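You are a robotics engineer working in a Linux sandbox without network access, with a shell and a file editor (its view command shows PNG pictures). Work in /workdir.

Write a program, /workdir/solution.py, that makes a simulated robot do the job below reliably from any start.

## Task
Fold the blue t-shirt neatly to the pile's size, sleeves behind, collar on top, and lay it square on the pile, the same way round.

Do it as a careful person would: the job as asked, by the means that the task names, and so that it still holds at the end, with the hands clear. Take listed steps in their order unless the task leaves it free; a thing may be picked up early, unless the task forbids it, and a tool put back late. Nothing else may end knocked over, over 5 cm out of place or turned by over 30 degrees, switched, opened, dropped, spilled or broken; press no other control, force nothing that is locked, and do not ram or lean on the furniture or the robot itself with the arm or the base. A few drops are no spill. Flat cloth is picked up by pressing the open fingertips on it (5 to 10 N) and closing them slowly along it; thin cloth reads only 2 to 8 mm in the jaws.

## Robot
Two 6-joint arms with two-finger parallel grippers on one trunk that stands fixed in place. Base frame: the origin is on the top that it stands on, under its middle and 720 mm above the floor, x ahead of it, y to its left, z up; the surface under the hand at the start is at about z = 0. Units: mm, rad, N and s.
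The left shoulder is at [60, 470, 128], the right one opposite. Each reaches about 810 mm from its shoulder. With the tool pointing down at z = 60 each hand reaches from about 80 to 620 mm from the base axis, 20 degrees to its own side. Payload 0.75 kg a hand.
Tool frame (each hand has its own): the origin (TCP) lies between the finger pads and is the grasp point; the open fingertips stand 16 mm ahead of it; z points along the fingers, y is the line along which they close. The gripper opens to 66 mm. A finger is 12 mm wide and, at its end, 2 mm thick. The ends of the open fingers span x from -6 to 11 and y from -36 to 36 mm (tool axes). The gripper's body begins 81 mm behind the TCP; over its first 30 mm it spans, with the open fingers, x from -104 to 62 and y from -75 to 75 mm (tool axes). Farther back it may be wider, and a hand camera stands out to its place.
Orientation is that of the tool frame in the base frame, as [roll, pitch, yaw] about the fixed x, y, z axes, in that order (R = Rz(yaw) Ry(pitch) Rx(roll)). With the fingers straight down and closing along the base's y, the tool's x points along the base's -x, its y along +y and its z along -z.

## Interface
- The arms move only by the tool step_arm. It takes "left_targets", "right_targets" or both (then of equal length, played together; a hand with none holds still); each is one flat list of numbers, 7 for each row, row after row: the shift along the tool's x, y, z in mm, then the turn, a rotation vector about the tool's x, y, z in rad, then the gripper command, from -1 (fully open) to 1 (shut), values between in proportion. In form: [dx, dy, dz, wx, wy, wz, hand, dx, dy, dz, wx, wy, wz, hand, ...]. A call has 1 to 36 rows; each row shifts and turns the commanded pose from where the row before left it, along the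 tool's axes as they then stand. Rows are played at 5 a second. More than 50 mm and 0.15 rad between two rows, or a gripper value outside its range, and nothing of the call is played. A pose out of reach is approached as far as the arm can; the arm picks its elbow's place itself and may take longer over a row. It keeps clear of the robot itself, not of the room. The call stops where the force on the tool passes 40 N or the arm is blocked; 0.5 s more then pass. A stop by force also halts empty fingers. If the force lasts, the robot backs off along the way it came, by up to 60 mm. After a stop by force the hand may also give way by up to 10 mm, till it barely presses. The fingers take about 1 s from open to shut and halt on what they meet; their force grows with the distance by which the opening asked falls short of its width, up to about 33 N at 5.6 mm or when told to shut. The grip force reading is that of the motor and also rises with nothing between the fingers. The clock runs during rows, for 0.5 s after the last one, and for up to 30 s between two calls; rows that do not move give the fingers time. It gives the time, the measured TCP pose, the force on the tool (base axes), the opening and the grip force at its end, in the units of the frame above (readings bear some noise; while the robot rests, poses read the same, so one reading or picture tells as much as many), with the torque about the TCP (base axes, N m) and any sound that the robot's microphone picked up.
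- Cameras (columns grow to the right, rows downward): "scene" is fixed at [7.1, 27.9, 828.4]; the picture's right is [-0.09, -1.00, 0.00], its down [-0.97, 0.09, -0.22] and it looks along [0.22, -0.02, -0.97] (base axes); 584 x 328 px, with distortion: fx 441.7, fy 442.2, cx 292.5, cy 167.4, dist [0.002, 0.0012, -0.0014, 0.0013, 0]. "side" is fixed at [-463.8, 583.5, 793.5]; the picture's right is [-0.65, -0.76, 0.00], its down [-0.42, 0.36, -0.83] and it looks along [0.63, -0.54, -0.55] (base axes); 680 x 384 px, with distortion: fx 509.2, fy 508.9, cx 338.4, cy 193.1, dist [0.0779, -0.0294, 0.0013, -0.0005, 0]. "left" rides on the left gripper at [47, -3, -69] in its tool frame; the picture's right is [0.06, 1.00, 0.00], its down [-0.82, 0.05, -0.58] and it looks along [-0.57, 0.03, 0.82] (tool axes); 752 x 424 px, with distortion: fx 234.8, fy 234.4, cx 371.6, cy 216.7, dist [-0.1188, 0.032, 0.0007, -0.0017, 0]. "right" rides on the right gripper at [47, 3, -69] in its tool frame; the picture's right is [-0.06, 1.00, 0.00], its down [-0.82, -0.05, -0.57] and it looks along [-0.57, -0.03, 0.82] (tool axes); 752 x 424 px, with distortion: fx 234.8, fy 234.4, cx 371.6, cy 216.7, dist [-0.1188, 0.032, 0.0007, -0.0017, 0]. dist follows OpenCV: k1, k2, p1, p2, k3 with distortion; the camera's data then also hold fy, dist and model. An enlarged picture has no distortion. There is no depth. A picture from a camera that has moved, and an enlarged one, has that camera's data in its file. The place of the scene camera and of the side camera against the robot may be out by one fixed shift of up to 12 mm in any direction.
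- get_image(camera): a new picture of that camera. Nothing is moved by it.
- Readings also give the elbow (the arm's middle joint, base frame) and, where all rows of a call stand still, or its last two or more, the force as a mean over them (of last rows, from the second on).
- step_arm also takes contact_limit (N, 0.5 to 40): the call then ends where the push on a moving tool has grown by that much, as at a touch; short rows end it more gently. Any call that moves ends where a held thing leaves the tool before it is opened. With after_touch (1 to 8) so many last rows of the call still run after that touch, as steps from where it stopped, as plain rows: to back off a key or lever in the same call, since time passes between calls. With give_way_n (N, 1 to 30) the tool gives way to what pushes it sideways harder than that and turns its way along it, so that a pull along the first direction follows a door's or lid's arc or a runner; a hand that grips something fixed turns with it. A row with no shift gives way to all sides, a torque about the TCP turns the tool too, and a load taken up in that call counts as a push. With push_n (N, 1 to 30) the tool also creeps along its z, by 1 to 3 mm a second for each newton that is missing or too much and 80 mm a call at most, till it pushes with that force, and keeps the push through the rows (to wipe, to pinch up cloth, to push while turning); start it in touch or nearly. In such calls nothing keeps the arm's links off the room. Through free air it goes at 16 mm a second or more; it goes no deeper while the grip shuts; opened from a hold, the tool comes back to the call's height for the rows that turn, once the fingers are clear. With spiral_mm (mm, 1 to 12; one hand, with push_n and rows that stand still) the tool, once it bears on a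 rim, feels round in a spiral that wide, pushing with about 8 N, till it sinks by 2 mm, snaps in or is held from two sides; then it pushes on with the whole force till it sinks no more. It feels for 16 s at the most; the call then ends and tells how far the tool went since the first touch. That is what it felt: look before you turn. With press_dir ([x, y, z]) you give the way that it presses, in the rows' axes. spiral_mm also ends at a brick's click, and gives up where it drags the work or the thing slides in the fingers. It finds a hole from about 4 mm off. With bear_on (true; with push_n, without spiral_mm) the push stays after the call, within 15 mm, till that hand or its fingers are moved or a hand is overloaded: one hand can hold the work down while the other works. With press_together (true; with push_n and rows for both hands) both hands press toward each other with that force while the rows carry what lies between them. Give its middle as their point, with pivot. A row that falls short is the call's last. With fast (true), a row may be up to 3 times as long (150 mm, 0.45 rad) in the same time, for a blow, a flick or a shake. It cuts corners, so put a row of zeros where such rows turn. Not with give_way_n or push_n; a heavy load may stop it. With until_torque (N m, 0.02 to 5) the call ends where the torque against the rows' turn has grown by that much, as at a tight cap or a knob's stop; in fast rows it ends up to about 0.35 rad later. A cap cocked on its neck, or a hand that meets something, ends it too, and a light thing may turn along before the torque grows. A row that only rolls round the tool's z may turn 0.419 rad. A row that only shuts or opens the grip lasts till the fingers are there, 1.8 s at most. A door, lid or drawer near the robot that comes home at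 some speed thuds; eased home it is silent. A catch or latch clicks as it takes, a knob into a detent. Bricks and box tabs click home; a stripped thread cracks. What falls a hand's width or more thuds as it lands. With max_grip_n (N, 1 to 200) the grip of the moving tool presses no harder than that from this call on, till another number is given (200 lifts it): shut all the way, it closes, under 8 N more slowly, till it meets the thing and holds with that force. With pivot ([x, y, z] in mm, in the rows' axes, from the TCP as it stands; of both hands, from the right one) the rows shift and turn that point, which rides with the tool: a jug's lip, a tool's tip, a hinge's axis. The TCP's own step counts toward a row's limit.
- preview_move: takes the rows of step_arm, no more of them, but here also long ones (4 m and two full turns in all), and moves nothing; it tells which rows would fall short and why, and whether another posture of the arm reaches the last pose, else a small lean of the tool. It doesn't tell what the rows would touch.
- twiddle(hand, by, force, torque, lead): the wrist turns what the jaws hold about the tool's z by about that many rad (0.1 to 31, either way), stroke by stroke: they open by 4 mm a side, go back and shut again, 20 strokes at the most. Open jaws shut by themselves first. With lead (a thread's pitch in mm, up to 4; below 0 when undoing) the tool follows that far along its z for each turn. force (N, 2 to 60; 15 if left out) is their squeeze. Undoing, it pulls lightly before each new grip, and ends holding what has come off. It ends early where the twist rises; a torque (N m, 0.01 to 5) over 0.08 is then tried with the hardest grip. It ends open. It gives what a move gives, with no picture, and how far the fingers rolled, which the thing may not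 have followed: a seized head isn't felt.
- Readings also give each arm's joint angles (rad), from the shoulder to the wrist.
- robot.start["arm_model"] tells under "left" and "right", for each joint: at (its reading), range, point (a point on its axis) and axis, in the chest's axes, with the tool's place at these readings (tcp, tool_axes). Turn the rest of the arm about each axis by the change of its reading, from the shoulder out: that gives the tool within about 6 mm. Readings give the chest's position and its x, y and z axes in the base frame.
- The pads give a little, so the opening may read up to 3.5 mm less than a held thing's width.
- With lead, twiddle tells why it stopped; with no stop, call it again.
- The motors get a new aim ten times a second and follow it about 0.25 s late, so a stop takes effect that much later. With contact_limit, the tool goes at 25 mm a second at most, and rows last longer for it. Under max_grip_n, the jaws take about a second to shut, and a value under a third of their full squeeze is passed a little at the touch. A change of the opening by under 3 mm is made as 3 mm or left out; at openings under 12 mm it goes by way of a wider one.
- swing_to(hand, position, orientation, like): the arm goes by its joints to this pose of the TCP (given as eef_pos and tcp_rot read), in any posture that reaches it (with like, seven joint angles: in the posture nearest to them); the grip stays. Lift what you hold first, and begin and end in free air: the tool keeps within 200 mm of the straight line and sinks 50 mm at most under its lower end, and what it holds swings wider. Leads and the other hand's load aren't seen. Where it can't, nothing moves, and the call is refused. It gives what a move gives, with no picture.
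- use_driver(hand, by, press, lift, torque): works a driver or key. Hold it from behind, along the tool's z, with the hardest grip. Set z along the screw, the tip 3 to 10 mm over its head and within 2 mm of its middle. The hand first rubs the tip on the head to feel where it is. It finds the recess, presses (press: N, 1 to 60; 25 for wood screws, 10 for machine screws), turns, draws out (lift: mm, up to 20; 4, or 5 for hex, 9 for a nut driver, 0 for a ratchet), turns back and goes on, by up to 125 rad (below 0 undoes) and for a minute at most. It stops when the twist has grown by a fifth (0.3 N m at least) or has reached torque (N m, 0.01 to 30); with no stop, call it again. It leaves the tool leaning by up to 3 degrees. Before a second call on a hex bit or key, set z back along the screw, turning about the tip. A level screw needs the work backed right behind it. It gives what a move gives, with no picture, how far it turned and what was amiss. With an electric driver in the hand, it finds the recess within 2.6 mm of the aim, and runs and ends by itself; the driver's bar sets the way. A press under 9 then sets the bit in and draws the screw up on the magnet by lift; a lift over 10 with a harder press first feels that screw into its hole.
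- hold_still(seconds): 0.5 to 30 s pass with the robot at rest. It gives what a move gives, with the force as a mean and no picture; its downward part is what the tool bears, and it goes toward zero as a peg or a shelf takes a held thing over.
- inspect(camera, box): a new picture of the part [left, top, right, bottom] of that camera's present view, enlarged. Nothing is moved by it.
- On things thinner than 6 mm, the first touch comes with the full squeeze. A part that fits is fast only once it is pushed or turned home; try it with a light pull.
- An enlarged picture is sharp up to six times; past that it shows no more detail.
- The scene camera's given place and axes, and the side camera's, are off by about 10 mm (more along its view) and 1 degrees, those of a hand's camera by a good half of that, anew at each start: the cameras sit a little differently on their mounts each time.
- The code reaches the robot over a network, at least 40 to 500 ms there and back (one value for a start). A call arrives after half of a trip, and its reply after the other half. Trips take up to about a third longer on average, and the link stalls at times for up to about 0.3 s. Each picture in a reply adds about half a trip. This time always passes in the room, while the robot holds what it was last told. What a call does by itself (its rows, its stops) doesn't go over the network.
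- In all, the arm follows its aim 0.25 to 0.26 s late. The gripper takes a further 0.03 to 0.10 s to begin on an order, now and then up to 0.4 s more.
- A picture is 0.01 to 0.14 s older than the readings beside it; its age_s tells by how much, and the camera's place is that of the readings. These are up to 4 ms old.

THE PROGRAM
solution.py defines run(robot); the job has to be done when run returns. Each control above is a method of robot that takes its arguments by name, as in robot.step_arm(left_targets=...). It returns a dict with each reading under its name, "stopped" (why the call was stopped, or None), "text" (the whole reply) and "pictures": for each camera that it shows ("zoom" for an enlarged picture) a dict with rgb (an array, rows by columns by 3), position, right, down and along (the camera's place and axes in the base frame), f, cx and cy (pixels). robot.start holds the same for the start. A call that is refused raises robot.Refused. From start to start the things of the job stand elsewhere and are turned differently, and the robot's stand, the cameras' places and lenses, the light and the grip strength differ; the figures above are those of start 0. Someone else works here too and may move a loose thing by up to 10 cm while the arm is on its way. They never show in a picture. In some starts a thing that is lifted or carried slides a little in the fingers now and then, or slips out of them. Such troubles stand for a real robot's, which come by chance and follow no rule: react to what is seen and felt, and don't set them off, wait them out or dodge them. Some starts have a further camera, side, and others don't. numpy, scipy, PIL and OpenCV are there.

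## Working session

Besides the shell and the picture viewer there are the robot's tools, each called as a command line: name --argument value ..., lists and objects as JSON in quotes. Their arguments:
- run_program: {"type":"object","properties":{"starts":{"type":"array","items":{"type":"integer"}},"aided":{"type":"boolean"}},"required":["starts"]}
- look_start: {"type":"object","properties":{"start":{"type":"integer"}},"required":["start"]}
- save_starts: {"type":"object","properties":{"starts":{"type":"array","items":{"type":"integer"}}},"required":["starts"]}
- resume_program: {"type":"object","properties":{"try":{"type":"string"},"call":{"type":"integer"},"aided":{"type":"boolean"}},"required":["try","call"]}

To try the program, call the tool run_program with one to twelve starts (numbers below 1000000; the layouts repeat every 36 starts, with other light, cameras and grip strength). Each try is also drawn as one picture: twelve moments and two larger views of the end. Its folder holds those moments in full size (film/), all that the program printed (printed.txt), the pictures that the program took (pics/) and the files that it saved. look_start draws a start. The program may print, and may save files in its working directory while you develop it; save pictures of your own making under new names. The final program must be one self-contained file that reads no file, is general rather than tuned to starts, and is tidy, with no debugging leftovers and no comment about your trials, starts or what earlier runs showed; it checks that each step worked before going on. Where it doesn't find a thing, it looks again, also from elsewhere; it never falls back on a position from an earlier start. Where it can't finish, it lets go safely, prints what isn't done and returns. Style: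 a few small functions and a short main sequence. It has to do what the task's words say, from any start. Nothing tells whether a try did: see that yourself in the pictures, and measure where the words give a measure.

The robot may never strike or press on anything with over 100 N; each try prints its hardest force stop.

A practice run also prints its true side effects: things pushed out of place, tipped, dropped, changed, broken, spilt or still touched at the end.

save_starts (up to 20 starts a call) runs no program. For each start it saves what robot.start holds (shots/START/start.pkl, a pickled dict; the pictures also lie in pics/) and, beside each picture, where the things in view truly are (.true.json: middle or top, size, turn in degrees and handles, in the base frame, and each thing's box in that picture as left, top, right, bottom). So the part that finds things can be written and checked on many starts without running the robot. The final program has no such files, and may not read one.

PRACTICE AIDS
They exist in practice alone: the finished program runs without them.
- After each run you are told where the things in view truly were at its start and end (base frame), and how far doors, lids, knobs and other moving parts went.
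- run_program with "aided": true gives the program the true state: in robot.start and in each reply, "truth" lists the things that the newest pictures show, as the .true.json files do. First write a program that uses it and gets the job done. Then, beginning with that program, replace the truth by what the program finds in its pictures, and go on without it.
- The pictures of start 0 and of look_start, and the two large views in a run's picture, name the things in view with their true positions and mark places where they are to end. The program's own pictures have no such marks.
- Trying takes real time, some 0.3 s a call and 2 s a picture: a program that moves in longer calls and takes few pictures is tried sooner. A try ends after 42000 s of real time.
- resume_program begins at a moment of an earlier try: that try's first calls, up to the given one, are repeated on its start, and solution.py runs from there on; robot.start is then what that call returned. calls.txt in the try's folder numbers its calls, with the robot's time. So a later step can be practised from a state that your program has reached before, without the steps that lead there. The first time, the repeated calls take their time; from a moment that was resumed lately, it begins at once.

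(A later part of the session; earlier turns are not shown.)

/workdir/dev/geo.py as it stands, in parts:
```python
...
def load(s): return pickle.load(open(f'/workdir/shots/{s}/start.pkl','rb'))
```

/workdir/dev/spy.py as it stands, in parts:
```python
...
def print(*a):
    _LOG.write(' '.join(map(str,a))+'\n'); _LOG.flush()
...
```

```bash
cd /workdir/dev; sed -n 420,580p core.py; echo ------; cat spy.py; echo ------; cat ghost.py; echo -----; cat dry.sh
```

```text
    raise Trouble("the crumpled shirt was not found")


def pile_guesses(arms):
    """Likely places of the pile as the parked hands and the scene camera see them, the best first."""
    fits = [fit(View(arms, name, pale, PILE_TOP), PILE, Frame((200, 230 * side), 0), (0, 0), (170, 190), 140, np.pi, 4)
            for hand, side in SIDE.items() for name in (hand, "scene")]
    return [frame for frame, _ in sorted(fits, key=lambda found: -found[1])]


def find_pile(arms, guesses):
    """Make sure of the pile from straight above, then measure each of its ends from close by."""
    for guess in guesses:
        hand = "left" if guess.origin[1] > 0 else "right"
        view = look_down(arms, hand, guess.origin, guess.origin - ARM_ROOT[hand][:2], pale, PILE_TOP, 240)
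        pile, score = fit(view, PILE, guess, (0, 0), (170, 190), 120, np.pi, 4)
        if score > 0.38:
            break
        arms.park([hand])
    else:
        raise Trouble("the pile was not found")
    ends = []
    for spot in ((0, 85), (0, -85)):
        for height, doubt in ((110, (40, 0.1)), (45, (16, 0.1))):
            view = look_down(arms, hand, pile.at(spot), pile.v, pale, PILE_TOP, height)
            pile, _ = fit(view, PILE, pile, spot, (160, 80), *doubt)
        ends.append(pile.at(spot))
    arms.park([hand])
    return Frame(np.mean(ends, 0), heading(ends[0] - ends[1]))


# ---------------------------------------------------------------- folding

def take(arms, frame, **grips):
    goals = {hand: home_in(arms, hand, grip, frame) for hand, grip in grips.items()}
    arms.pinch(goals, " and ".join(grip.name for grip in grips.values()))


def spread(arms, way):
    """Let the shirt hang by its cuffs and lay it face up with the hem toward x * way; the left hand lets go."""
    x, y = (315, 65) if way > 0 else (160, 130)

    def hold(back, half, z, lean, **pace):
        return dict({hand: aim((x - way * back, y + side * half), z, -side * np.pi / 2, (0, -side * lean))
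                     for hand, side in SIDE.items()}, **pace)
    arms.carry(dict({hand: aim(z=100) for hand in HANDS}, step=30), hold(way * (x - 270), 160, 280, 0.5),
               hold(40, 210, 400, 0.6), hold(10, 228, 360, 0.5, step=25), hold(0, 228, 320, 0.4, step=15))
    left_x = max(190, x - 225 * way)
    arms.carry(hold(90, 228, 260, 0.4),
               dict(left=aim((left_x, y + 228), 140, lean=(0, -0.3)), right=aim((max(135, x - 225 * way), y - 228), 140)),
               dict(left=aim((left_x, y + 210), 110 if way > 0 else 70)))
    arms.let_go(["left"])
    arms.move(dict(left=aim((280, y + 170), 300, jaws=OPEN)))
    return Frame((0, 0), np.pi / 2 * (1 - way), way).pinned(HEM.point, (290, -50) if way > 0 else (175, 48))


def lay_collar(arms, way):
    """Hang the shirt by cuff and hem and lay its collar part flat; the right hand lets go."""
    y, cuff = (-200, (180, 120)) if way > 0 else (0, (160, 105))

    def spot(ahead, left):
        return 282 + way * ahead, y + left
    arms.carry(dict(left=aim(z=100), right=aim(z=200), step=30),
               dict(left=aim((270 + 40 * way, y + 170), 400, -np.pi / 2 * (1 + way / 2), (0, -0.3)),
                    right=aim((270 - 40 * way, y - 70), 300, np.pi / 2 * (1 + way / 2), (0, 0.2))),
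               dict(left=aim(spot(-70, 215), 530, -np.pi / 2, (0, 0)), right=aim(spot(-70, -90), 430, np.pi / 2 * (1 + way), (0, 0))),
               dict(left=aim(spot(-165, 198), 480), right=aim(spot(-160, -120), 405), step=25))
    arms.carry(dict(left=aim(spot(-140, 216), 365), right=aim(spot(-130, -100), 290)),
               dict(left=aim(spot(-20, 360), 150), right=aim(spot(*cuff), 70)), step=35)
    arms.let_go(["right"])
    return Frame((0, 0), np.pi / 2 + 0.3 * way, way).pinned(SHOULDER.point, spot(80, 44))


def free_place(pile, way):
    """Where the long folded strip can lie clear of the pile, in reach of both hands."""
    angle, middle, shift = (1.47, (287, -50), (0, -1)) if way > 0 else (2.1, (290, 55), (0.3, 1))
    rim = pile.at(square(1, 0.2).reshape(-1, 2) * (95, 112))
    for distance in range(0, 200, 5):
        strip = Frame((0, 0), angle, way).pinned((0, 211), middle + distance * np.array(shift))
        if (np.abs(strip.inside(rim) - (0, 211)) > (120, 223)).any(1).all():
            return strip
    raise Trouble("there is no room beside the pile")


def fold_sides(arms, strip):
    """Hang the shirt by one side and lay it down to and fro, so that both sides come to lie under it."""
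    grips = {"right": np.array(SHOULDER.point) - (0, 3), "left": np.array(HEM.point) + (0, 3)}

    def hold(shift, z, lean=0.0, **pace):
        return dict({hand: aim(strip.at(grip + (shift, 0)), z, heading(-strip.v * SIDE[hand]),
                               -strip.v * SIDE[hand] * 0.15 - strip.u * lean) for hand, grip in grips.items()}, **pace)
    y = arms.goal["left"][1]
    arms.carry(dict(left=aim(z=200), right=aim(z=100), step=30),
               dict(left=aim((280, y - 12), 390, -np.pi / 2, (0, -0.2)), right=aim((280, y - 380), 390, np.pi / 2, (0, 0.2))),
               hold(22, 370), hold(22, 370, rows=3))
    arms.carry(hold(-82, 305), hold(-182, 230), hold(-212, 200), step=30)
    arms.carry(hold(-194, 190), hold(-134, 165, 0.1), hold(-59, 105, 0.3), hold(-19, 50, 0.5), hold(-4, 28, 0.5, step=12), step=25)
    arms.let_go(HANDS, away=strip.u * 20)


def measure_strip(arms, strip):
    """The strip's frame with its origin where it is to be doubled."""
    collar, collar_width = find_end(arms, "right", strip.at((0, 4)), -strip.v)
    arms.park(["right"])
    hem, hem_width = find_end(arms, "left", strip.at((0, 422)), strip.v)
    along = unit(heading(hem - collar))
    middle, width, _ = middle_across(arms, "left", collar + along * (FOLDED_LENGTH - 6), along)
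    arms.park(["left"])
    print("strip", collar, hem, middle, collar_width, width, hem_width)
    return Frame(middle, heading(-along))


def astride(frame, v, z, way, lean, **pace):
    """Goals for both hands, facing each other across the v axis of frame."""
    return dict({hand: aim(frame.at((62 * way * side, v)), z, heading(-frame.u * way * side), -frame.u * way * side * lean)
                 for hand, side in SIDE.items()}, **pace)


def lay_on_pile(arms, fold, pile):
    """Lift the strip across its middle, so that it hangs doubled, and lay it down from the collar on."""
    way = -np.sign(pile.v[0])
    arms.move(astride(fold, 0, 200, way, 0.55), astride(fold, 0, 80, way, 0.55))
    arms.pinch({hand: np.r_[goal[:6], 44] for hand, goal in astride(fold, 0, 45, way, 0.55).items()}, "the strip")
    high, start = PILE_TOP + FOLDED_LENGTH + 25, pile.at((0, 155))
    lifted = fold.at((0, 110 if way < 0 else 0))
    turn = wrap(pile.angle - fold.angle)
    arms.carry(astride(fold, 10, 90, way, 0.55, step=25),
               *[astride(Frame(lifted + (start - lifted) * share, fold.angle + turn * share), 0, high, way, 0.55 + 0.2 * share)
                 for share in np.linspace(0, 1, 5)], step=30)
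    arms.carry_exactly(*[astride(pile, v, PILE_TOP + z, way, 0.75, rows=3)
                         for v, z in ((150, 225), (135, 212), (74, 180), (-25, 88), (-85, 40), (-108, 27))], step=25)
    arms.let_go(HANDS, away=-pile.v * 15)


def fold_shirt(arms):
    arms.park()
    pile = find_pile(arms, pile_guesses(arms))
    heap = find_heap(arms)
    way = -np.sign(heap.u[1])
    take(arms, heap, left=CUFFS[int(way < 0)], right=CUFFS[int(way > 0)])
    take(arms, spread(arms, way), left=HEM)
    take(arms, lay_collar(arms, way), right=SHOULDER)
    strip = free_place(pile, way)
    fold_sides(arms, strip)
    fold = measure_strip(arms, strip)
    lay_on_pile(arms, fold, find_pile(arms, [pile]))


def run(robot):
    arms = Arms(robot)
    try:
        fold_shirt(arms)
    except (Trouble, robot.Refused) as trouble:
        print("Not done:", trouble)
        with suppress(Trouble, robot.Refused):
            arms.put_down()
    with suppress(Trouble, robot.Refused):
        arms.park()
------


# ======================= dev only =======================
import sys as _sys, time as _time, pickle as _pickle, traceback as _tb
np.set_printoptions(suppress=True,precision=1,linewidth=200)
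_LOG=open('log.txt','w'); _REC=[]; _G={}
def print(*a):
    _LOG.write(' '.join(map(str,a))+'\n'); _LOG.flush()
_BODY=np.array([[x,y,z] for x in np.linspace(-104,62,6) for y in np.linspace(-75,75,5) for z in(-81,-111)]+[[x,y,z] for x in(47,85) for y in(-22,22) for z in(-55,-100)]+[[x,y,z] for x in(-30,30) for y in(-30,30) for z in(-160,-200,-230)]+[[0,y,z] for y in(-36,36) for z in(-40,16)])
_W={}
def _where():
    f=_sys._getframe(2); n=[]
    while f and f.f_code.co_name not in('run','_run'):
        if f.f_code.co_name not in('move','carry','picture','__init__','<dictcomp>','<listcomp>','_w','<lambda>','fold_shirt','carry_exactly'): n.append(f.f_code.co_name)
        f=f.f_back
    return '.'.join(n[::-1])
def _warn(tag,poses):
    P={h:p+R.apply(_BODY) for h,(p,R) in poses.items()}; d={'hands':np.linalg.norm(P['left'][:,None]-P['right'],axis=2).min()-30}
    for h,Q in P.items():
        x=np.interp(Q[:,2],[100,420],[0,-100]); d['pole'+h[0]]=(np.hypot(Q[:,0]-x,Q[:,1])-np.where(Q[:,2]<105,48,22)).min()-20
        d['window'+h[0]]=570-Q[:,0].max(); d['base'+h[0]]=np.linalg.norm((Q-ARM_ROOT[h])[:,:2],axis=1).min()-70
    for k,v in d.items():
        if v<_W.get((tag,k),0): _W[tag,k]=v
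class Spy:
    def __init__(s,robot): s.r=robot; s.start=robot.start; s.Refused=robot.Refused; s.truth=robot.start.get('truth'); s.n=0; s.dry=type(robot).__name__=='Fake'
    def step_arm(s,**a):
        tag=_where(); t0=_time.time(); A=_G['arms']; r=s.r.step_arm(**a); s.n+=1
        print('%d %s wall %.0f clock %s %s'%(s.n,tag,_time.time()-t0,r.get('clock'),r['stopped'] or ''))
        for h in HANDS:
            if h+'_targets' in a:
                R=Rotation.from_euler('xyz',r[h+'_tcp_rot']); M=R.as_matrix()
                print('    %s cmd %s off %s rot %s tilt %.0f cross %.0f F %s w %.1f gf %.0f'%(h[0],A.sent[h][0].round(),r[h+'_eef_pos']-A.sent[h][0],np.degrees((R*A.sent[h][1].inv()).as_rotvec()),np.degrees(np.arccos(np.clip(-M[2,2],-1,1))),np.degrees(np.arcsin(M[2,1])),r[h+'_force'],r[h+'_gripper_width'],r[h+'_grip_force']))
        x=[e for e in r['text'].split('chest axes')[1].split('\n')[1:] if e.strip()]+[e for e in r['text'].split('clock')[0].split('\n') if e.strip() and not s.dry]
        if x and x!=_G.get('x'): print('    TEXT',' '.join(x)[:400])
        _G['x']=x; _REC.append((tag,{k:v for k,v in r.items() if k not in('text','pictures')},dict(A.goal)))
        return r
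    def get_image(s,camera):
        r=s.r.get_image(camera=camera); s.n+=1
        if r.get('truth'): s.truth=r['truth']
        _REC.append(('pic '+camera,{k:v for k,v in r['pictures'][camera].items() if k!='rgb'},r.get('truth'),_where())); return r
    def __getattr__(s,k): return getattr(s.r,k)
def _shirt():
    T=[t for t in _G['spy'].truth or [] if 'blue' in t['name']]; return T[0] if T else None
def _pile():
    if _G['spy'].dry and 'pile' not in _G: _G['pile']=Frame((75,215),np.radians(151))
    T=sorted([t for t in _G['spy'].truth or [] if 'folded' in t['name']],key=lambda t:-t['centre'][2])
    if T and T[0]['centre'][2]>25: _G['pile']=Frame(T[0]['centre'][:2],np.radians(T[0]['yaw']+90))
    return _G.get('pile')
def _tell(tag,F=None,cams=('scene',)):
    for c in cams:
        if c!='side' or c in _G['spy'].start['pictures']: _G['spy'].get_image(camera=c)
    t=_shirt()
    if t: print('  TRUTH',tag,[[*(F.inside(p[:2]) if F else np.array(p[:2])).round().astype(int).tolist(),int(p[2])] for p in(*t['own_corners'],t['neck'])],'top',t['top_z'],'corners',[(F.inside(p[:2]) if F else np.array(p[:2])).round().astype(int).tolist() for p in t['corners']])
def _hook(name,after=None,before=None,cls=None):
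    f=getattr(cls,name) if cls else globals()[name]
    def _w(*a,**k):
        if before: before(*a,**k)
        r=f(*a,**k); q=after(r,*a,**k) if after else None
        return r if q is None else q
    setattr(cls,name,_w) if cls else globals().__setitem__(name,_w)
def _fit(r,view,outline,frame,spot,*a):
    print('    FIT %.2f moved'%r[1],frame.inside(r[0].at(spot))-spot,'turn %.0f'%np.degrees(r[0].angle-frame.angle)); _REC.append(('fit',r[0].origin,r[0].angle,r[0].flip,r[1])); _G['frame']=r[0]
    if outline is PILE and _pile(): print('      vs truth',_pile().inside(r[0].at(spot))-spot,'%.0f'%np.degrees(wrap(r[0].angle-_pile().angle)))
    if _G['spy'].dry and a[1]<150: return frame,1
def _pilecheck(tag,F):
    P=_pile()
    if P: print('  PILE',tag,P.inside(F.origin),'turn %.1f'%np.degrees(wrap(F.angle-P.angle)))
    _REC.append(('pile',F.origin,F.angle))
    if _G['spy'].dry: return P
_plan=Arms.plan
def _plan2(s,leg,hands,step):
    tag=_where().replace('._plan2','')
    for row in _plan(s,leg,hands,step): _warn(tag,row[1]); yield row
Arms.plan=_plan2
_hook('__init__',lambda r,s,robot:_G.__setitem__('arms',s),cls=Arms)
_hook('fit',_fit)
_hook('pile_guesses',lambda r,a:[_pilecheck('guess',g) or g for g in r])
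_hook('find_pile',lambda r,a,g:(print('  MOUNT',[(len(m),np.median(m,0)) for m in a.mounts.values() if m]),_pilecheck('near',r))[1])
_hook('find_end',lambda r,a,h,tip,out:print('    END moved',Frame(tip,heading(out)).inside(r[0]),'width',r[1]) or ((tip,180) if _G['spy'].dry or _G.get('ghost') else None))
_hook('middle_across',lambda r,a,h,p,*k:(p,180,r[2]) if _G['spy'].dry or _G.get('ghost') else None)
_hook('free_place',lambda r,*a:print('  STRIP at',r.origin))
_run=run
def run(robot):
    _G['spy']=s=Spy(robot); t0=_time.time(); _pile()
    try: _setup(s); _run(s); _finish(s)
    except Exception: print('CRASH',_tb.format_exc())
    print('WARN',' '.join('%s/%s:%d'%(*k,v) for k,v in _W.items() if v<-10)); print('total wall %.0f'%(_time.time()-t0)); _pickle.dump(_REC,open('log.pkl','wb'))
def _finish(s): pass
------
def _setup(s):
    _G['ghost']=True; Arms.holds=lambda a,h:True
    def pinch(a,goals,what):
        T=_shirt()
        if T and 'cuff' in what:
            A,B=np.array(T['own_corners'][2:])[:,:2]; H=Frame(A,heading(B-A)+np.pi/2); print('  CUFFS',*[min((H.inside(g[:2])-c.point for c in CUFFS),key=np.linalg.norm) for g in sorted(goals.values(),key=lambda g:H.inside(g[:2])[0])])
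        _G['floor']=105; L={h:levelled(h,g) for h,g in goals.items()}; print('  LEVEL',what,[int(np.degrees(wrap(L[h][3]-goals[h][3]))) for h in L]); a.move({h:np.r_[g[:6],SHUT] for h,g in L.items()})
    Arms.pinch=pinch
    tp=tool_pose
    def floor(h,g):
        g=g.copy()
        if np.abs(_G['P'].inside(g[:2])).max()>125 if 'P' in _G else True: g[2]=max(g[2],_G.get('floor',0))
        return tp(h,g)
    globals()['tool_pose']=floor
    _hook('fit',lambda r,v,o,f,*a:(f,1) if o is SHIRT else None)
    _hook('find_pile',lambda r,*a:_G.__setitem__('P',r))
-----
for k in "$@"; do python3 fake.py $k 2>/dev/null; echo $k $(grep -E "STRIP|CRASH|Not done" /tmp/log.txt) $(grep LEVEL /tmp/log.txt | grep -o "\[.*") $(grep WARN /tmp/log.txt | tr ' ' '\n' | grep -E "$PAT"); done
```

```bash
cd /workdir/dev; cat k9.py; echo ------; cat k8.py; echo ------; cat off.py; echo -----; cat ld.py; echo ----; cat exb.py
```

```text
from k7 import *
import itertools
cam0=pickle.load(open('/workdir/shots/0/start.pkl','rb'))['pictures']
def view_goal(h,F,spot,dist,a,b,turn):
    T=F.at((0,spot)); out=unit(heading(T-ARM_ROOT[h][:2])); slant=a*out+b*SIDE[h]*left_of(out); yaw=heading(out)+turn*SIDE[h]; lean=slant-.19*unit(yaw)
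    R=tilt(lean)*Rotation.from_euler('yz',[np.pi,yaw]); tcp=np.r_[T,35]-R.apply((47,0,-69)+dist*np.array([-.19,0,.98])); return aim(tcp[:2],tcp[2],yaw,lean,OPEN)
BODY=np.array([(x,y,-81) for x in(-104,62) for y in(-75,75)]+[(0,y,16) for y in(-36,36)]+[(x,0,-220) for x in(-30,30)])
m=len(PP); KS=(0,7,12,17,34,20,32,28,13,23,5,11)
def info(k,near,v):
    F=true_pile(k); h=[h for h in HANDS if (F.origin[1]*SIDE[h]>0)==near][0]; i=0 if near else 1
    g=view_goal(h,F,*v); p,R=tool_pose(h,g); dev=np.linalg.norm(nearest_lean(h,g)-g[4:6]); C=p+R.apply([47,0,-69]); Q=p+R.apply(BODY)
    bad=dev>.22 or Q[:,2].min()<(68 if near else 85) or np.linalg.norm((Q-ARM_ROOT[h])[Q[:,2]<260,:2],axis=1).min(initial=999)<75 or np.linalg.norm((p-ARM_ROOT[h])[:2])<150 or Q[:,0].min()<-140 or Q[:,0].max()>520 or (np.hypot(Q[:,0]+np.interp(Q[:,2],[100,420],[0,100]),Q[:,1])).min()<75
    cam=dict(cam0['left'],position=C,right=R.apply([0,1,0]),down=R.apply([-.82,0,-.57]),along=R.apply([-.57,0,.82])); px=project(cam,np.c_[F.at(PP),[35]*m]); x,y=abs(px[:,0]-376),px[:,1]
    vis=(y>20)&(y<400)&(x<330)&((y<150)|(x<55))
    A,_,ix,_=lin(h,dict(Fo=F.origin,Fa=F.angle,tcp=p,R=R.as_matrix(),C=C,s=1,good=vis*9,Y=np.zeros((m,3))))
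    B=np.zeros((len(A),20+m)); B[:,8*i:8*i+8]=A[:,:8]; B[:,16:20]=A[:,8:]; B[np.arange(len(A)),20+ix]=1
    N=np.eye(len(A))*(.7+v[1]/300)**2+A[:,3:6]@A[:,3:6].T*.25**2+A[:,9:11]@A[:,9:11].T*.7**2
    return B.T@np.linalg.solve(N,B) if len(A) else B.T@B,bad or len(A)<8
def targets(k):
    F=true_pile(k); way=-np.sign(F.v[0]); E=[]
    for i,near in enumerate((True,False)):
        h=[h for h in HANDS if (F.origin[1]*SIDE[h]>0)==near][0]
        for v,z in((135,254),(-108,69)):
            p,R=tool_pose(h,astride(F,v,z,way,.75)[h]); e=np.zeros((3,20+m)); e[:,8*i:8*i+6]=np.transpose([np.cross(a,p-q)*np.radians(1) for q,a in geo(h,p,R.as_matrix())])
            e[:2,17]=-F.u; e[:2,18]=-F.v; e[:2,19]=-left_of(p[:2]-F.origin)*np.radians(1); E.append(e)
    return E
dd=np.linalg.norm(PP[:,None]-PP,axis=2); K=np.exp(-(dd/50)**2)*1.5**2+np.eye(m)*.5
P0=np.zeros((20+m,20+m)); P0[:20,:20]=np.diag(1/np.r_[SD,SD,2,1e3,1e3,1e3]**2); P0[20:,20:]=np.linalg.inv(K); E={k:targets(k) for k in KS}
def cost(sel,C): return np.sqrt(np.mean([[np.trace(e@P@e.T) for e in E[k]] for k in KS[::2] for P in[np.linalg.inv(P0+sum(C[c][k] for c in sel))]],0))
if __name__=='__main__':
    C={}
    for near in(True,False):
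      for v in itertools.product((-85,0,85),(120,200,340),(-.3,0,.2) if near else (.4,.65,.9),(-.3,0,.3),(-2.5,-1.5,0,1.5,2.5)):
        r={}
        for k in KS:
            r[k],bad=info(k,near,v)
            if bad: break
        else: C[near,v]=r
    print(len(C),sum(c[0] for c in C)); sel=[]
    for n in range(12):
        sel.append(min((c for c in C if c not in sel),key=lambda c:(cost(sel+[c],C)**2).sum())); print(sel[-1],cost(sel,C))
    print([c[1] for c in C if not c[0]])
------
from k7 import *
ref,off,dz=pickle.load(open('/tmp/ref.pkl','rb')); rng=np.random.default_rng(0)
def targets(k):
    F=true_pile(k); way=-np.sign(F.v[0]); E=[]
    for i,h in enumerate(HANDS):
        for v,z in((135,254),(-108,69)):
            p,R=tool_pose(h,astride(F,v,z,way,.75)[h]); e=np.zeros((3,20)); e[:,8*i:8*i+6]=np.transpose([np.cross(a,p-q)*np.radians(1) for q,a in geo(h,p,R.as_matrix())])
            e[:2,17]=-F.u; e[:2,18]=-F.v; e[:2,19]=-left_of(p[:2]-F.origin)*np.radians(1); E.append(e)
    return E if F.origin[1]>0 else E[2:]+E[:2]
KS=sorted({k for k,h in D}); E={k:targets(k) for k in KS}; Ls={kh:[lin(kh[1],d) for d in D[kh]] for kh in D}
sym=(off+off[::-1])/2; dzs=(dz+dz[::-1])/2
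for name,o,z in(('raw',0*off,0*dz),('sym',sym,0*dz),('sym+z',sym,dzs),('full',off,dz)):
 for use in([1]*8,[1,0,0,1,1,1,0,0],[1,0,0,1,1,1,1,1]):
  out=''
  for n in(3,5,8):
    R=[]
    for k in KS:
      for t in range(12):
        rows=[];ys=[]
        for i,h in enumerate(HANDS):
            for j in rng.choice([j for j,l in enumerate(Ls[k,h]) if len(l[1])>12],n,replace=False):
                A,y,ix,_=Ls[k,h][j]; B=np.zeros((len(A),20)); B[:,8*i:8*i+8]=A[:,:8]; B[:,16:]=A[:,8:]; rows.append(B); ys.append(y-o[ix]-A[:,8]*z[ix])
        x,r=solve(np.vstack(rows),np.concatenate(ys),np.r_[SD*use+1e-6,SD*use+1e-6,1e-6,1e3,1e3,1e3],4); x0=np.r_[ref[k,'left'],ref[k,'right'],0,0,0,0]
        R.append([np.linalg.norm(e@(x-x0)) for e in E[k]])
    out+=' %d %s'%(n,np.sqrt(np.mean(np.square(R),0)))
  print(name,use,out)
print('none',np.sqrt(np.mean([[np.linalg.norm(e@np.r_[ref[k,'left'],ref[k,'right'],0,0,0,0])**2 for e in E[k]] for k in KS],0)))
------
"offline helpers: a stand-in for Arms that serves saved pictures"
import json,pickle,glob,time,sys
exec(open('/workdir/dev/core.py').read())
from ld import pics,rgb
from geo import load
from sheet import sheet
np.set_printoptions(suppress=True,precision=1,linewidth=200)
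class Still:
    def __init__(s,name,cam,tool=None): s.cam={k:(np.array(v) if isinstance(v,list) else v) for k,v in cam.items()}; s.tool=tool; s.robot=s; s.name=name; s.mounts={h:[] for h in HANDS}
    def get_image(s,camera): return {'pictures':{camera:s.cam}}
    def position(s,h): return s.tool[0]
    def rotation(s,h): return Rotation.from_matrix(s.tool[1])
    def opening(s,h): return s.tool[2]
def things(k): return json.load(open(f'/workdir/shots/{k}/pics/000_scene.true.json'))['things']
def true_heap(k):
    t=[t for t in things(k) if 'blue' in t['name']][0]; A,B=np.array(t['own_corners'][2:])[:,:2]; return Frame(A,heading(B-A)+np.pi/2)
def true_pile(k):
    T=sorted([t for t in things(k%36) if 'folded' in t['name']],key=lambda t:-t['centre'][2])
    if T and T[0]['centre'][2]>25: return Frame(T[0]['centre'][:2],np.radians(T[0]['yaw']+90))
def still(p):
    n=p[1]; r=p[3]; tool=(np.array(r[n+'_eef_pos']),Rotation.from_euler('xyz',r[n+'_tcp_rot']).as_matrix(),r[n+'_gripper_width']) if n in HANDS else None
    return Still(n,rgb(p[2]),tool)
def pile_of(P):
    for p in P:
        T=sorted([t for t in p[4] or [] if 'folded' in t['name']],key=lambda t:-t['centre'][2])
        if T and T[0]['centre'][2]>25: return Frame(T[0]['centre'][:2],np.radians(T[0]['yaw']+90))
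def rect(c,F,z,half=150,cell=1):
    xy=F.at(square(half,cell)*(1,-1)); px=project(c,np.concatenate([xy,np.full_like(xy[...,:1],z)],-1)).astype(np.float32)
    return cv2.remap(c['rgb'][...,::-1],px,None,cv2.INTER_LINEAR)
-----
import pickle,glob,cv2,numpy as np,json
from scipy.spatial.transform import Rotation as Rot
def pics(run,k):
    "list of (where, name, cam, readings, truth)"
    d=glob.glob(f'/workdir/runs/{run}_start{k}')[0]; L=pickle.load(open(d+'/log.pkl','rb')); F=[f for f in sorted(glob.glob(d+'/pics/*.png')) if not f.split('/')[-1].startswith('000')]; i=0; out=[]; r=None; tag=''
    for e in L:
        if e[0].startswith('pic '):
            c={k:(np.array(v) if isinstance(v,list) else v) for k,v in e[1].items()}; c['file']=F[i]; i+=1; n=e[0][4:]
            out.append((e[3] if len(e)>3 else tag,n,c,r,e[2]))
        elif e[0] in('fit','pile'): pass
        else: tag,r=e[0],e[1]
    return out
def rgb(c): c['rgb']=cv2.imread(c['file'])[...,::-1].copy(); return c
----
def _setup(s): pass
def _run(s):
    a=Arms(s); a.park(); [s.get_image(camera=h) for h in HANDS]; P=_pile(); rng=np.random.default_rng(1); T=np.r_[P.origin,40]
    for h in HANDS:
        G=[]
        while len(G)<22:
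            head=heading(T-ARM_ROOT[h]); near=P.origin[1]*SIDE[h]>0
            lean=unit(rng.uniform(-np.pi,np.pi))*rng.uniform(0,.7) if near else unit(head+rng.uniform(-.9,.9))*rng.uniform(.1,.9)
            yaw=head+rng.uniform(-2.2,2.2); R=tilt(lean)*Rotation.from_euler('yz',[np.pi,yaw]); ray=R.apply([-np.sin(.19),0,np.cos(.19)])
            tcp=T-ray*rng.uniform(290,360)-R.apply([47,0,-69])
            if ray[2]>-.68 or tcp[2]<140 or tcp[0]<130 or tcp[0]>400 or strain(h,tcp,lean[None])[0]>0 or np.linalg.norm((tcp-ARM_ROOT[h])[:2])<190: continue
            if abs(wrap(yaw-heading(tcp-ARM_ROOT[h])))>2.4 or (tcp-R.apply([0,0,200]))[0]<90 or (not near and tcp[1]*SIDE[h]<-230): continue
            G.append(aim(tcp[:2],tcp[2],yaw,lean,OPEN))
        G.sort(key=lambda g:g[3])
        if not near: a.move({('left' if h=='right' else 'right'):aim((260,-560*SIDE[h]),300,0,(0,0))})
        for g in G:
            a.move({h:g}); s.get_image(camera=h)
        a.park([h]); a.park()
```

```bash
cd /workdir/dev; cat k7.py; echo ------; cat k6.py; echo ------; cat k5.py; echo -----; cat k10.py; echo ----; cat fake.py; echo ---; cat show.py
```

```text
from k3 import *
from k6 import PP,NN
D={}
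for f in glob.glob('/tmp/k6_*.pkl'): D.update(pickle.load(open(f,'rb')))
def lin(h,d,PP=PP,face=0.0):
    "rows: 8 arm params, dz, pile u,v,yaw ; y ; index"
    F=Frame(d['Fo'],d['Fa']); n=NN@[F.u,F.v]; X=np.c_[F.at(PP),[35]*len(PP)]; ray=X-d['C']; slope=(ray[:,:2]*n).sum(1)/-ray[:,2]
    ok=(d['good']>3)&(slope>face)&(d['s']>.3)
    def s(dl): return ((-dl+ray*(dl[:,2]/ray[:,2])[:,None])[:,:2]*n).sum(1)
    cols=[s(np.cross(a,X-p))*np.radians(1) for p,a in geo(h,d['tcp'],d['R'])]+[s(np.cross(a,X-d['tcp']-16*d['R'][:,2]))*np.radians(1) for a in d['R'].T[:2]]+[s(np.array([0,0,1.])+0*X)]
    cols+=[NN[:,0],NN[:,1],(PP[:,0]*NN[:,1]-PP[:,1]*NN[:,0])*np.radians(1)]
    return np.transpose(cols)[ok],((d['Y']-X)[:,:2]*n).sum(1)[ok],np.nonzero(ok)[0],slope[ok]
SD=np.array([.6,.25,.3,2.3,2.3,2.5,.5,.5])
def solve(B,y,S,sig):
    w=np.ones(len(y))
    for it in range(6):
        x=np.linalg.solve(B.T@(B*w[:,None])/sig**2+np.diag(1/S**2),B.T@(y*w)/sig**2); r=y-B@x; w=1/(1+(r/2.5)**2)
    return x,r
if __name__=='__main__':
    keys=sorted(D); n=len(keys); m=len(PP); rows=[];ys=[];I=[];SL=[]
    for i,kh in enumerate(keys):
      for d in D[kh]:
        A,y,ix,sl=lin(kh[1],d); B=np.zeros((len(A),8*n+2*m)); B[:,8*i:8*i+8]=A[:,:8]; B[np.arange(len(A)),8*n+ix]=1; B[np.arange(len(A)),8*n+m+ix]=A[:,8]; rows.append(B); ys.append(y); I.append(ix); SL.append(sl)
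    x,r=solve(np.vstack(rows),np.concatenate(ys),np.r_[np.tile(SD,n),[10]*m,[5]*m],4); print(len(r),r.std(),np.median(abs(r))); SL=np.concatenate(SL)
    print([(a,np.median(r[(SL>a)&(SL<a+.25)]).round(1)) for a in np.arange(0,2,.25)])
    off,dz=x[8*n:8*n+m],x[8*n+m:]; print(np.c_[PP+NN*off[:,None],35-dz].round().astype(int).tolist()); print(x[:8*n].reshape(-1,8))
    pickle.dump((dict(zip(keys,x[:8*n].reshape(-1,8))),off,dz),open('/tmp/ref.pkl','wb'))
------
from off import *
# edge measurements for all survey views
RIM=np.array(HALF_PILE[:9]+[(-u,v) for u,v in HALF_PILE[7::-1]],float)
def samples(rim):
    P=[];N=[]
    for a,b in zip(rim,rim[1:]):
        n=max(1,int(np.linalg.norm(b-a)/12))
        for t in(np.arange(n)+.5)/n: P.append(a+(b-a)*t); N.append(left_of(unit(heading(b-a))))
    return np.array(P),np.array(N)
PP,NN=samples(RIM)
if __name__=='__main__':
  D={}
  for f in glob.glob('/tmp/k1_*.pkl'): D.update(pickle.load(open(f,'rb')))
  for k in map(int,sys.argv[1:]):
    P={p[2]['file']:p for p in pics('019',k)}
    for h in HANDS:
      for d in D[k,h]:
        S=still(P[d['file']]); S.mounts={h:[d['mount']]*9}; V=View(S,h,pale,35); f=Frame(d['o'],d['a']); t=np.arange(-12,12.1,.5)
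        e=V(f.at(PP[:,None]+NN[:,None]*t[:,None])); c=np.cumsum(e,1); i=c.argmax(1); m=c.max(1)
        d['Y']=np.c_[f.at(PP+NN*(t[i]+.25)[:,None]),[35]*len(PP)]; d['good']=np.minimum(m,m-c[:,-1])*.5
  pickle.dump({kh:L for kh,L in D.items() if str(kh[0]) in sys.argv[1:]},open(f'/tmp/k6_{sys.argv[1]}.pkl','wb'))
------
from k3 import *
import itertools
def view_goal(h,T,dx,dy,H,turn):
    place=np.r_[np.clip(T+(dx,dy*SIDE[h]),(110,-330),(380,330)),34+H]; ray=T-place[:2]; yaw=heading(place-ARM_ROOT[h])+turn*SIDE[h]
    lean=unit(heading(ray))*np.arctan2(np.linalg.norm(ray),H)-0.19*unit(yaw)
    R=tilt(lean)*Rotation.from_euler('yz',[np.pi,yaw]); tcp=place-R.apply([47,0,-69]); return aim(tcp[:2],tcp[2],yaw,lean,OPEN)
KS=(0,7,12,17,34,20,32,28,13)
def rowsfor(k,near,v):
    F=true_pile(k); h=[h for h in HANDS if (F.origin[1]*SIDE[h]>0)==near][0]; i=0 if near else 1
    g=view_goal(h,F.origin,*v); p,R=tool_pose(h,g); dev=np.linalg.norm(nearest_lean(h,g)-g[4:6]); C=p+R.apply([47,0,-69])
    A=design(h,[dict(Fo=F.origin,Fa=F.angle,o=F.origin,a=F.angle,tcp=p,R=R.as_matrix(),C=C)])[0][0]; B=np.zeros((3,20)); B[:,8*i:8*i+8]=A[:,:8]; B[:,16:]=A[:,8:]
    ob=np.linalg.norm(C[:2]-F.origin)/(C[2]-34)
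    return B/(1.3+2*ob),dev+(np.linalg.norm((p-ARM_ROOT[h])[:2])<175)+(ob>.95)+(p[2]<125)
def targets(k):
    F=true_pile(k); way=-np.sign(F.v[0]); E=[]
    for i,near in enumerate((True,False)):
        h=[h for h in HANDS if (F.origin[1]*SIDE[h]>0)==near][0]
        for v,z in((135,254),(-108,69)):
            p,R=tool_pose(h,astride(F,v,z,way,.75)[h]); e=np.zeros((3,20)); e[:,8*i:8*i+6]=np.transpose([np.cross(a,p-q)*np.radians(1) for q,a in geo(h,p,R.as_matrix())])
            e[:2,17]=-F.u; e[:2,18]=-F.v; e[:2,19]=-left_of(p[:2]-F.origin)*np.radians(1); E.append(e)
    return E
S=np.r_[np.tile([.6,.25,.3,2.3,2.3,2.5,.5,.5],2),2,1e3,1e3,1e3]; E={k:targets(k) for k in KS}
def cost(sel,C):
    out=[]
    for k in KS:
        B=np.vstack([C[c][k] for c in sel]); P=np.linalg.inv(B.T@B+np.diag(1/S**2)); out.append([np.trace(e@P@e.T) for e in E[k]])
    return np.sqrt(np.mean(out,0))
if __name__=='__main__':
    C={}
    for near in(True,False):
      for v in itertools.product((-80,0,80,150),(-200,-100,0,80) if near else (0,80,160,260),(190,260,350),(-2.4,-1.2,0,1.2,2.4)):
        r={}
        for k in KS:
            r[k],dev=rowsfor(k,near,v)
            if dev>.2: break
        else: C[near,v]=r
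    print(len(C),sum(c[0] for c in C)); pickle.dump(C,open('/tmp/C.pkl','wb'))
    sel=[c for c in C if c[0]][:1]
    for n in range(14):
        sel.append(min(C,key=lambda c:(cost(sel+[c],C)**2).sum()))
        if n==0: sel=sel[1:]
        print(sel[-1],cost(sel,C))
-----
from k9 import *
import k9
def ev(near,far):
    sel=[(True,v) for v in near]+[(False,v) for v in far]; C={}; bad=[]
    for c in sel:
        C[c]={}
        for k in list(range(33))+[34,35]:
            C[c][k],b=info(k,*c)
            if b: bad.append((c,k))
    print(cost(sel,C)); o={}
    for c,k in bad: o.setdefault(c,[]).append(k)
    print(o)
ev([(0,340,0,0,0),(0,220,.2,.25,-1.8),(85,130,0,0,0),(-85,130,0,0,0),(0,220,.2,-.25,1.8)],[(0,340,.65,-.3,-1.8),(0,340,.9,0,0),(0,200,.9,-.3,0),(0,200,.65,0,1.5),(0,340,.6,0,1.8)])
ev([(0,340,0,0,0),(0,200,0,.25,-1.8),(0,200,-.2,0,0),(0,200,0,-.25,1.8),(0,340,0,-.2,1.8)],[(0,340,.65,-.3,-1.8),(0,340,.9,0,0),(0,200,.9,-.3,0),(0,200,.65,0,1.5),(0,340,.6,0,1.8)])
ev([(0,340,0,0,0),(0,200,0,.25,-1.8),(0,200,-.2,0,0),(0,200,0,-.25,1.8)],[(0,340,.65,-.3,-1.8),(0,340,.9,0,0),(0,200,.9,-.3,0),(0,220,.65,0,1.8)])
ev([(0,340,0,-.2,-1.8),(50,170,0,0,-1.6),(0,200,-.2,0,0),(-50,170,0,0,1.6),(0,340,0,0,1.8)],[(0,340,.65,-.3,-1.8),(0,220,.75,-.2,-1.5),(0,300,.85,-.1,0),(0,200,.7,-.1,1.5),(0,340,.6,-.1,1.8)])
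----
"dry run of solution.py against a kinematic stand-in (syntax and reach only)"
import sys,pickle,json,glob,os,numpy as np
from scipy.spatial.transform import Rotation as Rot
class Fake:
    fake=True
    class Refused(Exception): pass
    def __init__(s,k):
        s.start=pickle.load(open(f'/workdir/shots/{k}/start.pkl','rb'))
        s.start['truth']=[t for f in glob.glob(f'/workdir/shots/{k}/pics/*scene.true.json') for t in json.load(open(f))['things']]
        s.r={k:v for k,v in s.start.items() if k!='pictures'}; s.r['stopped']=None; s.r['text']='chest axes'; s.r['clock']=0.
    def step_arm(s,**a):
        for h in('left','right'):
            rows=np.reshape(a.get(h+'_targets',[]),(-1,7)); p=np.array(s.r[h+'_eef_pos'],float); R=Rot.from_euler('xyz',s.r[h+'_tcp_rot'])
            big=3 if a.get('fast') else 1; assert len(rows)<=36
            for r in rows:
                assert np.linalg.norm(r[:3])<=50*big and np.linalg.norm(r[3:6])<=0.15*big and abs(r[6])<=1,r
                p=p+R.apply(r[:3]); R=R*Rot.from_rotvec(r[3:6]); s.r[h+'_gripper_width']=max(3,33*(1-r[6])); s.r[h+'_grip_force']=25*(r[6]==1)
            s.r[h+'_eef_pos']=list(p); s.r[h+'_tcp_rot']=list(R.as_euler('xyz'))
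            if len(rows): n=len(rows)
        s.r['clock']=round(s.r['clock']+n*0.2+0.5,1); return dict(s.r)
    def preview_move(s,**a): return dict(text='',stopped=None)
    def hold_still(s,seconds): return dict(s.r)
    def get_image(s,camera): return dict(s.r,pictures={camera:s.start['pictures'][camera]})
    def inspect(s,camera,box): return dict(s.r,pictures={'zoom':s.start['pictures'][camera]})
os.chdir('/tmp'); ns={}; exec(compile(open('/workdir/solution.py').read(),'solution.py','exec'),ns); ns['run'](Fake(int(sys.argv[1])))
---
import sys,glob,cv2
from sheet import sheet
# usage: show.py run starts cam idx cols scale
run,starts,cam,idx=sys.argv[1:5]; cols=int(sys.argv[5]) if len(sys.argv)>5 else 3; sc=float(sys.argv[6]) if len(sys.argv)>6 else 1
ds=sorted(glob.glob(f'/workdir/runs/{run}_*'),key=lambda d:int(''.join(c for c in d.split('start')[-1].split('_')[0] if c.isdigit()) or 0))
if starts!='all': ds=[d for d in ds if d.split('start')[-1].split('_')[0] in starts.split(',')]
ims=[];lab=[]
for d in ds:
    fs=[f for f in sorted(glob.glob(d+'/pics/*.png')) if any(c in f.split('/')[-1] for c in cam.split(','))] if not cam.startswith('@') else sorted(glob.glob(d+'/'+cam[1:]))
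    sel=fs if idx=='all' else [fs[int(i)] for i in idx.split(',') if -len(fs)<=int(i)<len(fs)]
    for f in sel: ims.append(cv2.imread(f)); lab.append(d.split('start')[-1]+' '+f.split('/')[-1][:-4])
sheet(ims,cols,'/workdir/view/a.png',lab,sc)
```

```bash
cd /workdir/dev; cat k3.py; echo; cat k2.py | head -30; ls /tmp/*.pkl; python3 -c "
import pickle,numpy as np
np.set_printoptions(precision=2,suppress=True,linewidth=200)
r,o,d=pickle.load(open('/tmp/ref.pkl','rb'))
for k,v in r.items(): print(k,v)"
```

```text
from k2 import *
def geo(h,p,R):
    f=R[:,2]; w=p-200*f; root=ARM_ROOT[h]; arm=w-root; L=np.linalg.norm(arm); lev=np.linalg.norm(arm[:2]); sl=np.arctan2(lev,arm[2])+np.arccos(min(L/606,1)); fo=np.r_[arm[:2]/lev*np.sin(sl),np.cos(sl)]
    n=np.r_[left_of(arm[:2])/lev,0]; c=np.cross(fo,f); c/=np.linalg.norm(c)
    return [(root,np.array([0,0,1.])),(root,n),(w-300*fo,n),(w,fo),(w,c),(w,f)]
def design(h,L):
    A=[]
    for d in L:
        cols=[sens(d,lambda X:np.cross(a,X-p))*np.radians(1) for p,a in geo(h,d['tcp'],d['R'])]
        cols+=[sens(d,lambda X:np.cross(a,X-d['tcp']-16*d['R'][:,2]))*np.radians(1) for a in d['R'].T[:2]]
        cols+=[sens(d,lambda X:np.array([0,0,1.])+0*X)]
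        F=Frame(d['Fo'],d['Fa']); cols+=[np.r_[F.u,0],np.r_[F.v,0],np.r_[0,0,1.745]]
        A.append(np.transpose(cols))
    return np.array(A),np.array([np.r_[d['o']-d['Fo'],100*wrap(d['a']-d['Fa'])] for d in L])
if __name__=='__main__':
  keys=sorted(D); AY={kh:design(kh[1],[d for d in D[kh] if d['s']>.38]) for kh in keys}
  for sd in([1,1,1,2.5,2.5,2.5,.7,.7],[1,.3,.3,2.5,2.5,2.5,.7,.7],[.4,.3,.3,2.5,2.5,2.5,.7,.7]):
    n=len(keys); rows=[];ys=[]
    for i,kh in enumerate(keys):
        A,y=AY[kh]; A=A.reshape(-1,12); B=np.zeros((len(A),8*n+4)); B[:,8*i:8*i+8]=A[:,:8]; B[:,-4:]=A[:,8:]; rows.append(B); ys.append(y.ravel())
    B=np.vstack(rows); y=np.concatenate(ys); S=np.r_[np.tile(sd,n),10,10,10,3]; w=np.ones(len(y))
    for it in range(5):
        x=np.linalg.solve(B.T@(B*w[:,None])/4+np.diag(1/S**2),B.T@(y*w)/4); r=y-B@x; w=1/(1+(r/4)**2)
    X=x[:-4].reshape(-1,8); print(sd,'rms %.2f med %.2f'%(r.std(),np.median(abs(r))),'global z,u,v,yaw',x[-4:],'\n mean',X.mean(0),'sd',X.std(0))
  print(X)

from off import *
D={}
for f in glob.glob('/tmp/k1_*.pkl'): D.update(pickle.load(open(f,'rb')))
def axes(model,q):
    R=Rotation.identity(); t=np.array([0,0,128.]); out=[]
    for at,p,a,x in zip(model['at'],model['point'],model['axis'],q):
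        p,a=R.apply(p)+t,R.apply(a); out.append((p,a)); T=Rotation.from_rotvec(a*(x-at)); R=T*R; t=T.apply(t-p)+p
    return out,R.apply(model['tcp'])+t
PTS=np.array([(70,85),(-70,85),(70,-90),(-70,-90),(0,-37)],float); PTS-=PTS.mean(0)
def sens(d,move):
    F=Frame(d['Fo'],d['Fa']); X=np.c_[F.at(PTS),[38]*5]; ray=X-d['C']; dl=move(X); e=(-dl+ray*(dl[:,2]/ray[:,2])[:,None])[:,:2]; r=X[:,:2]-F.origin
    return np.r_[e.mean(0),100*(r[:,0]*e[:,1]-r[:,1]*e[:,0]).sum()/(r**2).sum()]
if __name__=='__main__':
  for (k,h),L in sorted(D.items()):
    M=pickle.load(open(f'/workdir/shots/{k}/start.pkl','rb'))['arm_model'][h]; L=[d for d in L if d['s']>.38]
    y=np.concatenate([np.r_[d['o']-d['Fo'],100*wrap(d['a']-d['Fa'])] for d in L]); out=''
    Aj=np.vstack([np.transpose([sens(d,lambda X:np.cross(a,X-p)) for p,a in axes(M,d['q'])[0]]) for d in L])[:,[0,1,3,4,5,6]]*np.radians(1)
    At=np.vstack([np.transpose([sens(d,lambda X:np.cross(a,X-d['tcp'])*np.radians(1)) for a in d['R'].T]+[sens(d,lambda X:a+0*X)*3 for a in d['R'].T]) for d in L])
    Ab=np.vstack([np.transpose([sens(d,lambda X:np.cross(a,X-d['tcp'])*np.radians(1)) for a in np.eye(3)]+[sens(d,lambda X:a+0*X)*3 for a in np.eye(3)]) for d in L])
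    for n,A,sd in(('joint',Aj,[2]*6),('tool',At,[3]*6),('base',Ab,[3]*6),('joint+cam',np.c_[Aj,At[:,:3]],[2]*6+[.7]*3)):
        x=np.linalg.solve(A.T@A/9+np.diag(1/np.array(sd)**2.),A.T@y/9); r=(y-A@x).reshape(-1,3); out+=' | %s %.1f'%(n,np.sqrt((r[:,:2]**2).sum(1).mean()))+(' %.1f %s'%(r[:,2].std()*.573,x) if 'joint' ==n else '')
    print(k,h[0],len(L),'raw %.1f'%np.sqrt((y.reshape(-1,3)[:,:2]**2).sum(1).mean()),out,'fk',np.abs([axes(M,d['q'])[1]-d['tcp'] for d in L]).max().round(1))
/tmp/C.pkl
/tmp/k1_1.pkl
/tmp/k1_17.pkl
/tmp/k6_1.pkl
/tmp/k6_17.pkl
/tmp/log.pkl
/tmp/probe.pkl
/tmp/ref.pkl
(1, 'left') [-0.22 -0.02  0.06  1.07  2.04  1.23 -0.16  0.43]
(1, 'right') [ 0.75 -0.14  0.01 -4.14  1.44 -3.35 -0.04  1.  ]
(7, 'left') [-0.94  0.39  0.31  2.3  -0.51 -1.26 -0.09  0.64]
(7, 'right') [ 1.62  0.06  0.08 -4.45  0.51  2.56 -0.15  0.45]
(13, 'left') [ 0.54 -0.07 -0.02 -0.45  2.35  0.27 -0.3   0.92]
(13, 'right') [-0.25 -0.16 -0.33  0.65  1.27 -1.15  0.05  0.15]
(17, 'left') [-0.55  0.23  0.09  1.66  0.76  0.94 -0.08  1.05]
(17, 'right') [ 1.2   0.06 -0.15 -0.92 -0.58  1.84 -0.52  0.73]
(20, 'left') [-1.49  0.06  0.34 -1.11 -3.95 -2.53  0.26  0.22]
(20, 'right') [-1.64 -0.32 -0.39  3.76  1.59  0.74  0.07 -0.24]
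(26, 'left') [-1.22 -0.25 -0.28  1.22 -1.71 -1.18  0.58  0.19]
(26, 'right') [ 0.83  0.05 -0.22 -3.54  0.35 -0.83 -0.14  0.16]
(29, 'left') [-0.46  0.5   0.73  0.77 -2.88 -1.7   1.07 -0.88]
(29, 'right') [-0.45 -0.37 -0.16  0.37 -0.46  3.21  0.1  -0.06]
(32, 'left') [-0.15  0.01  0.19  3.68  1.47 -0.5   0.26  0.45]
(32, 'right') [-1.11 -0.19 -0.11  1.48  1.88 -7.72 -0.56  0.01]
```

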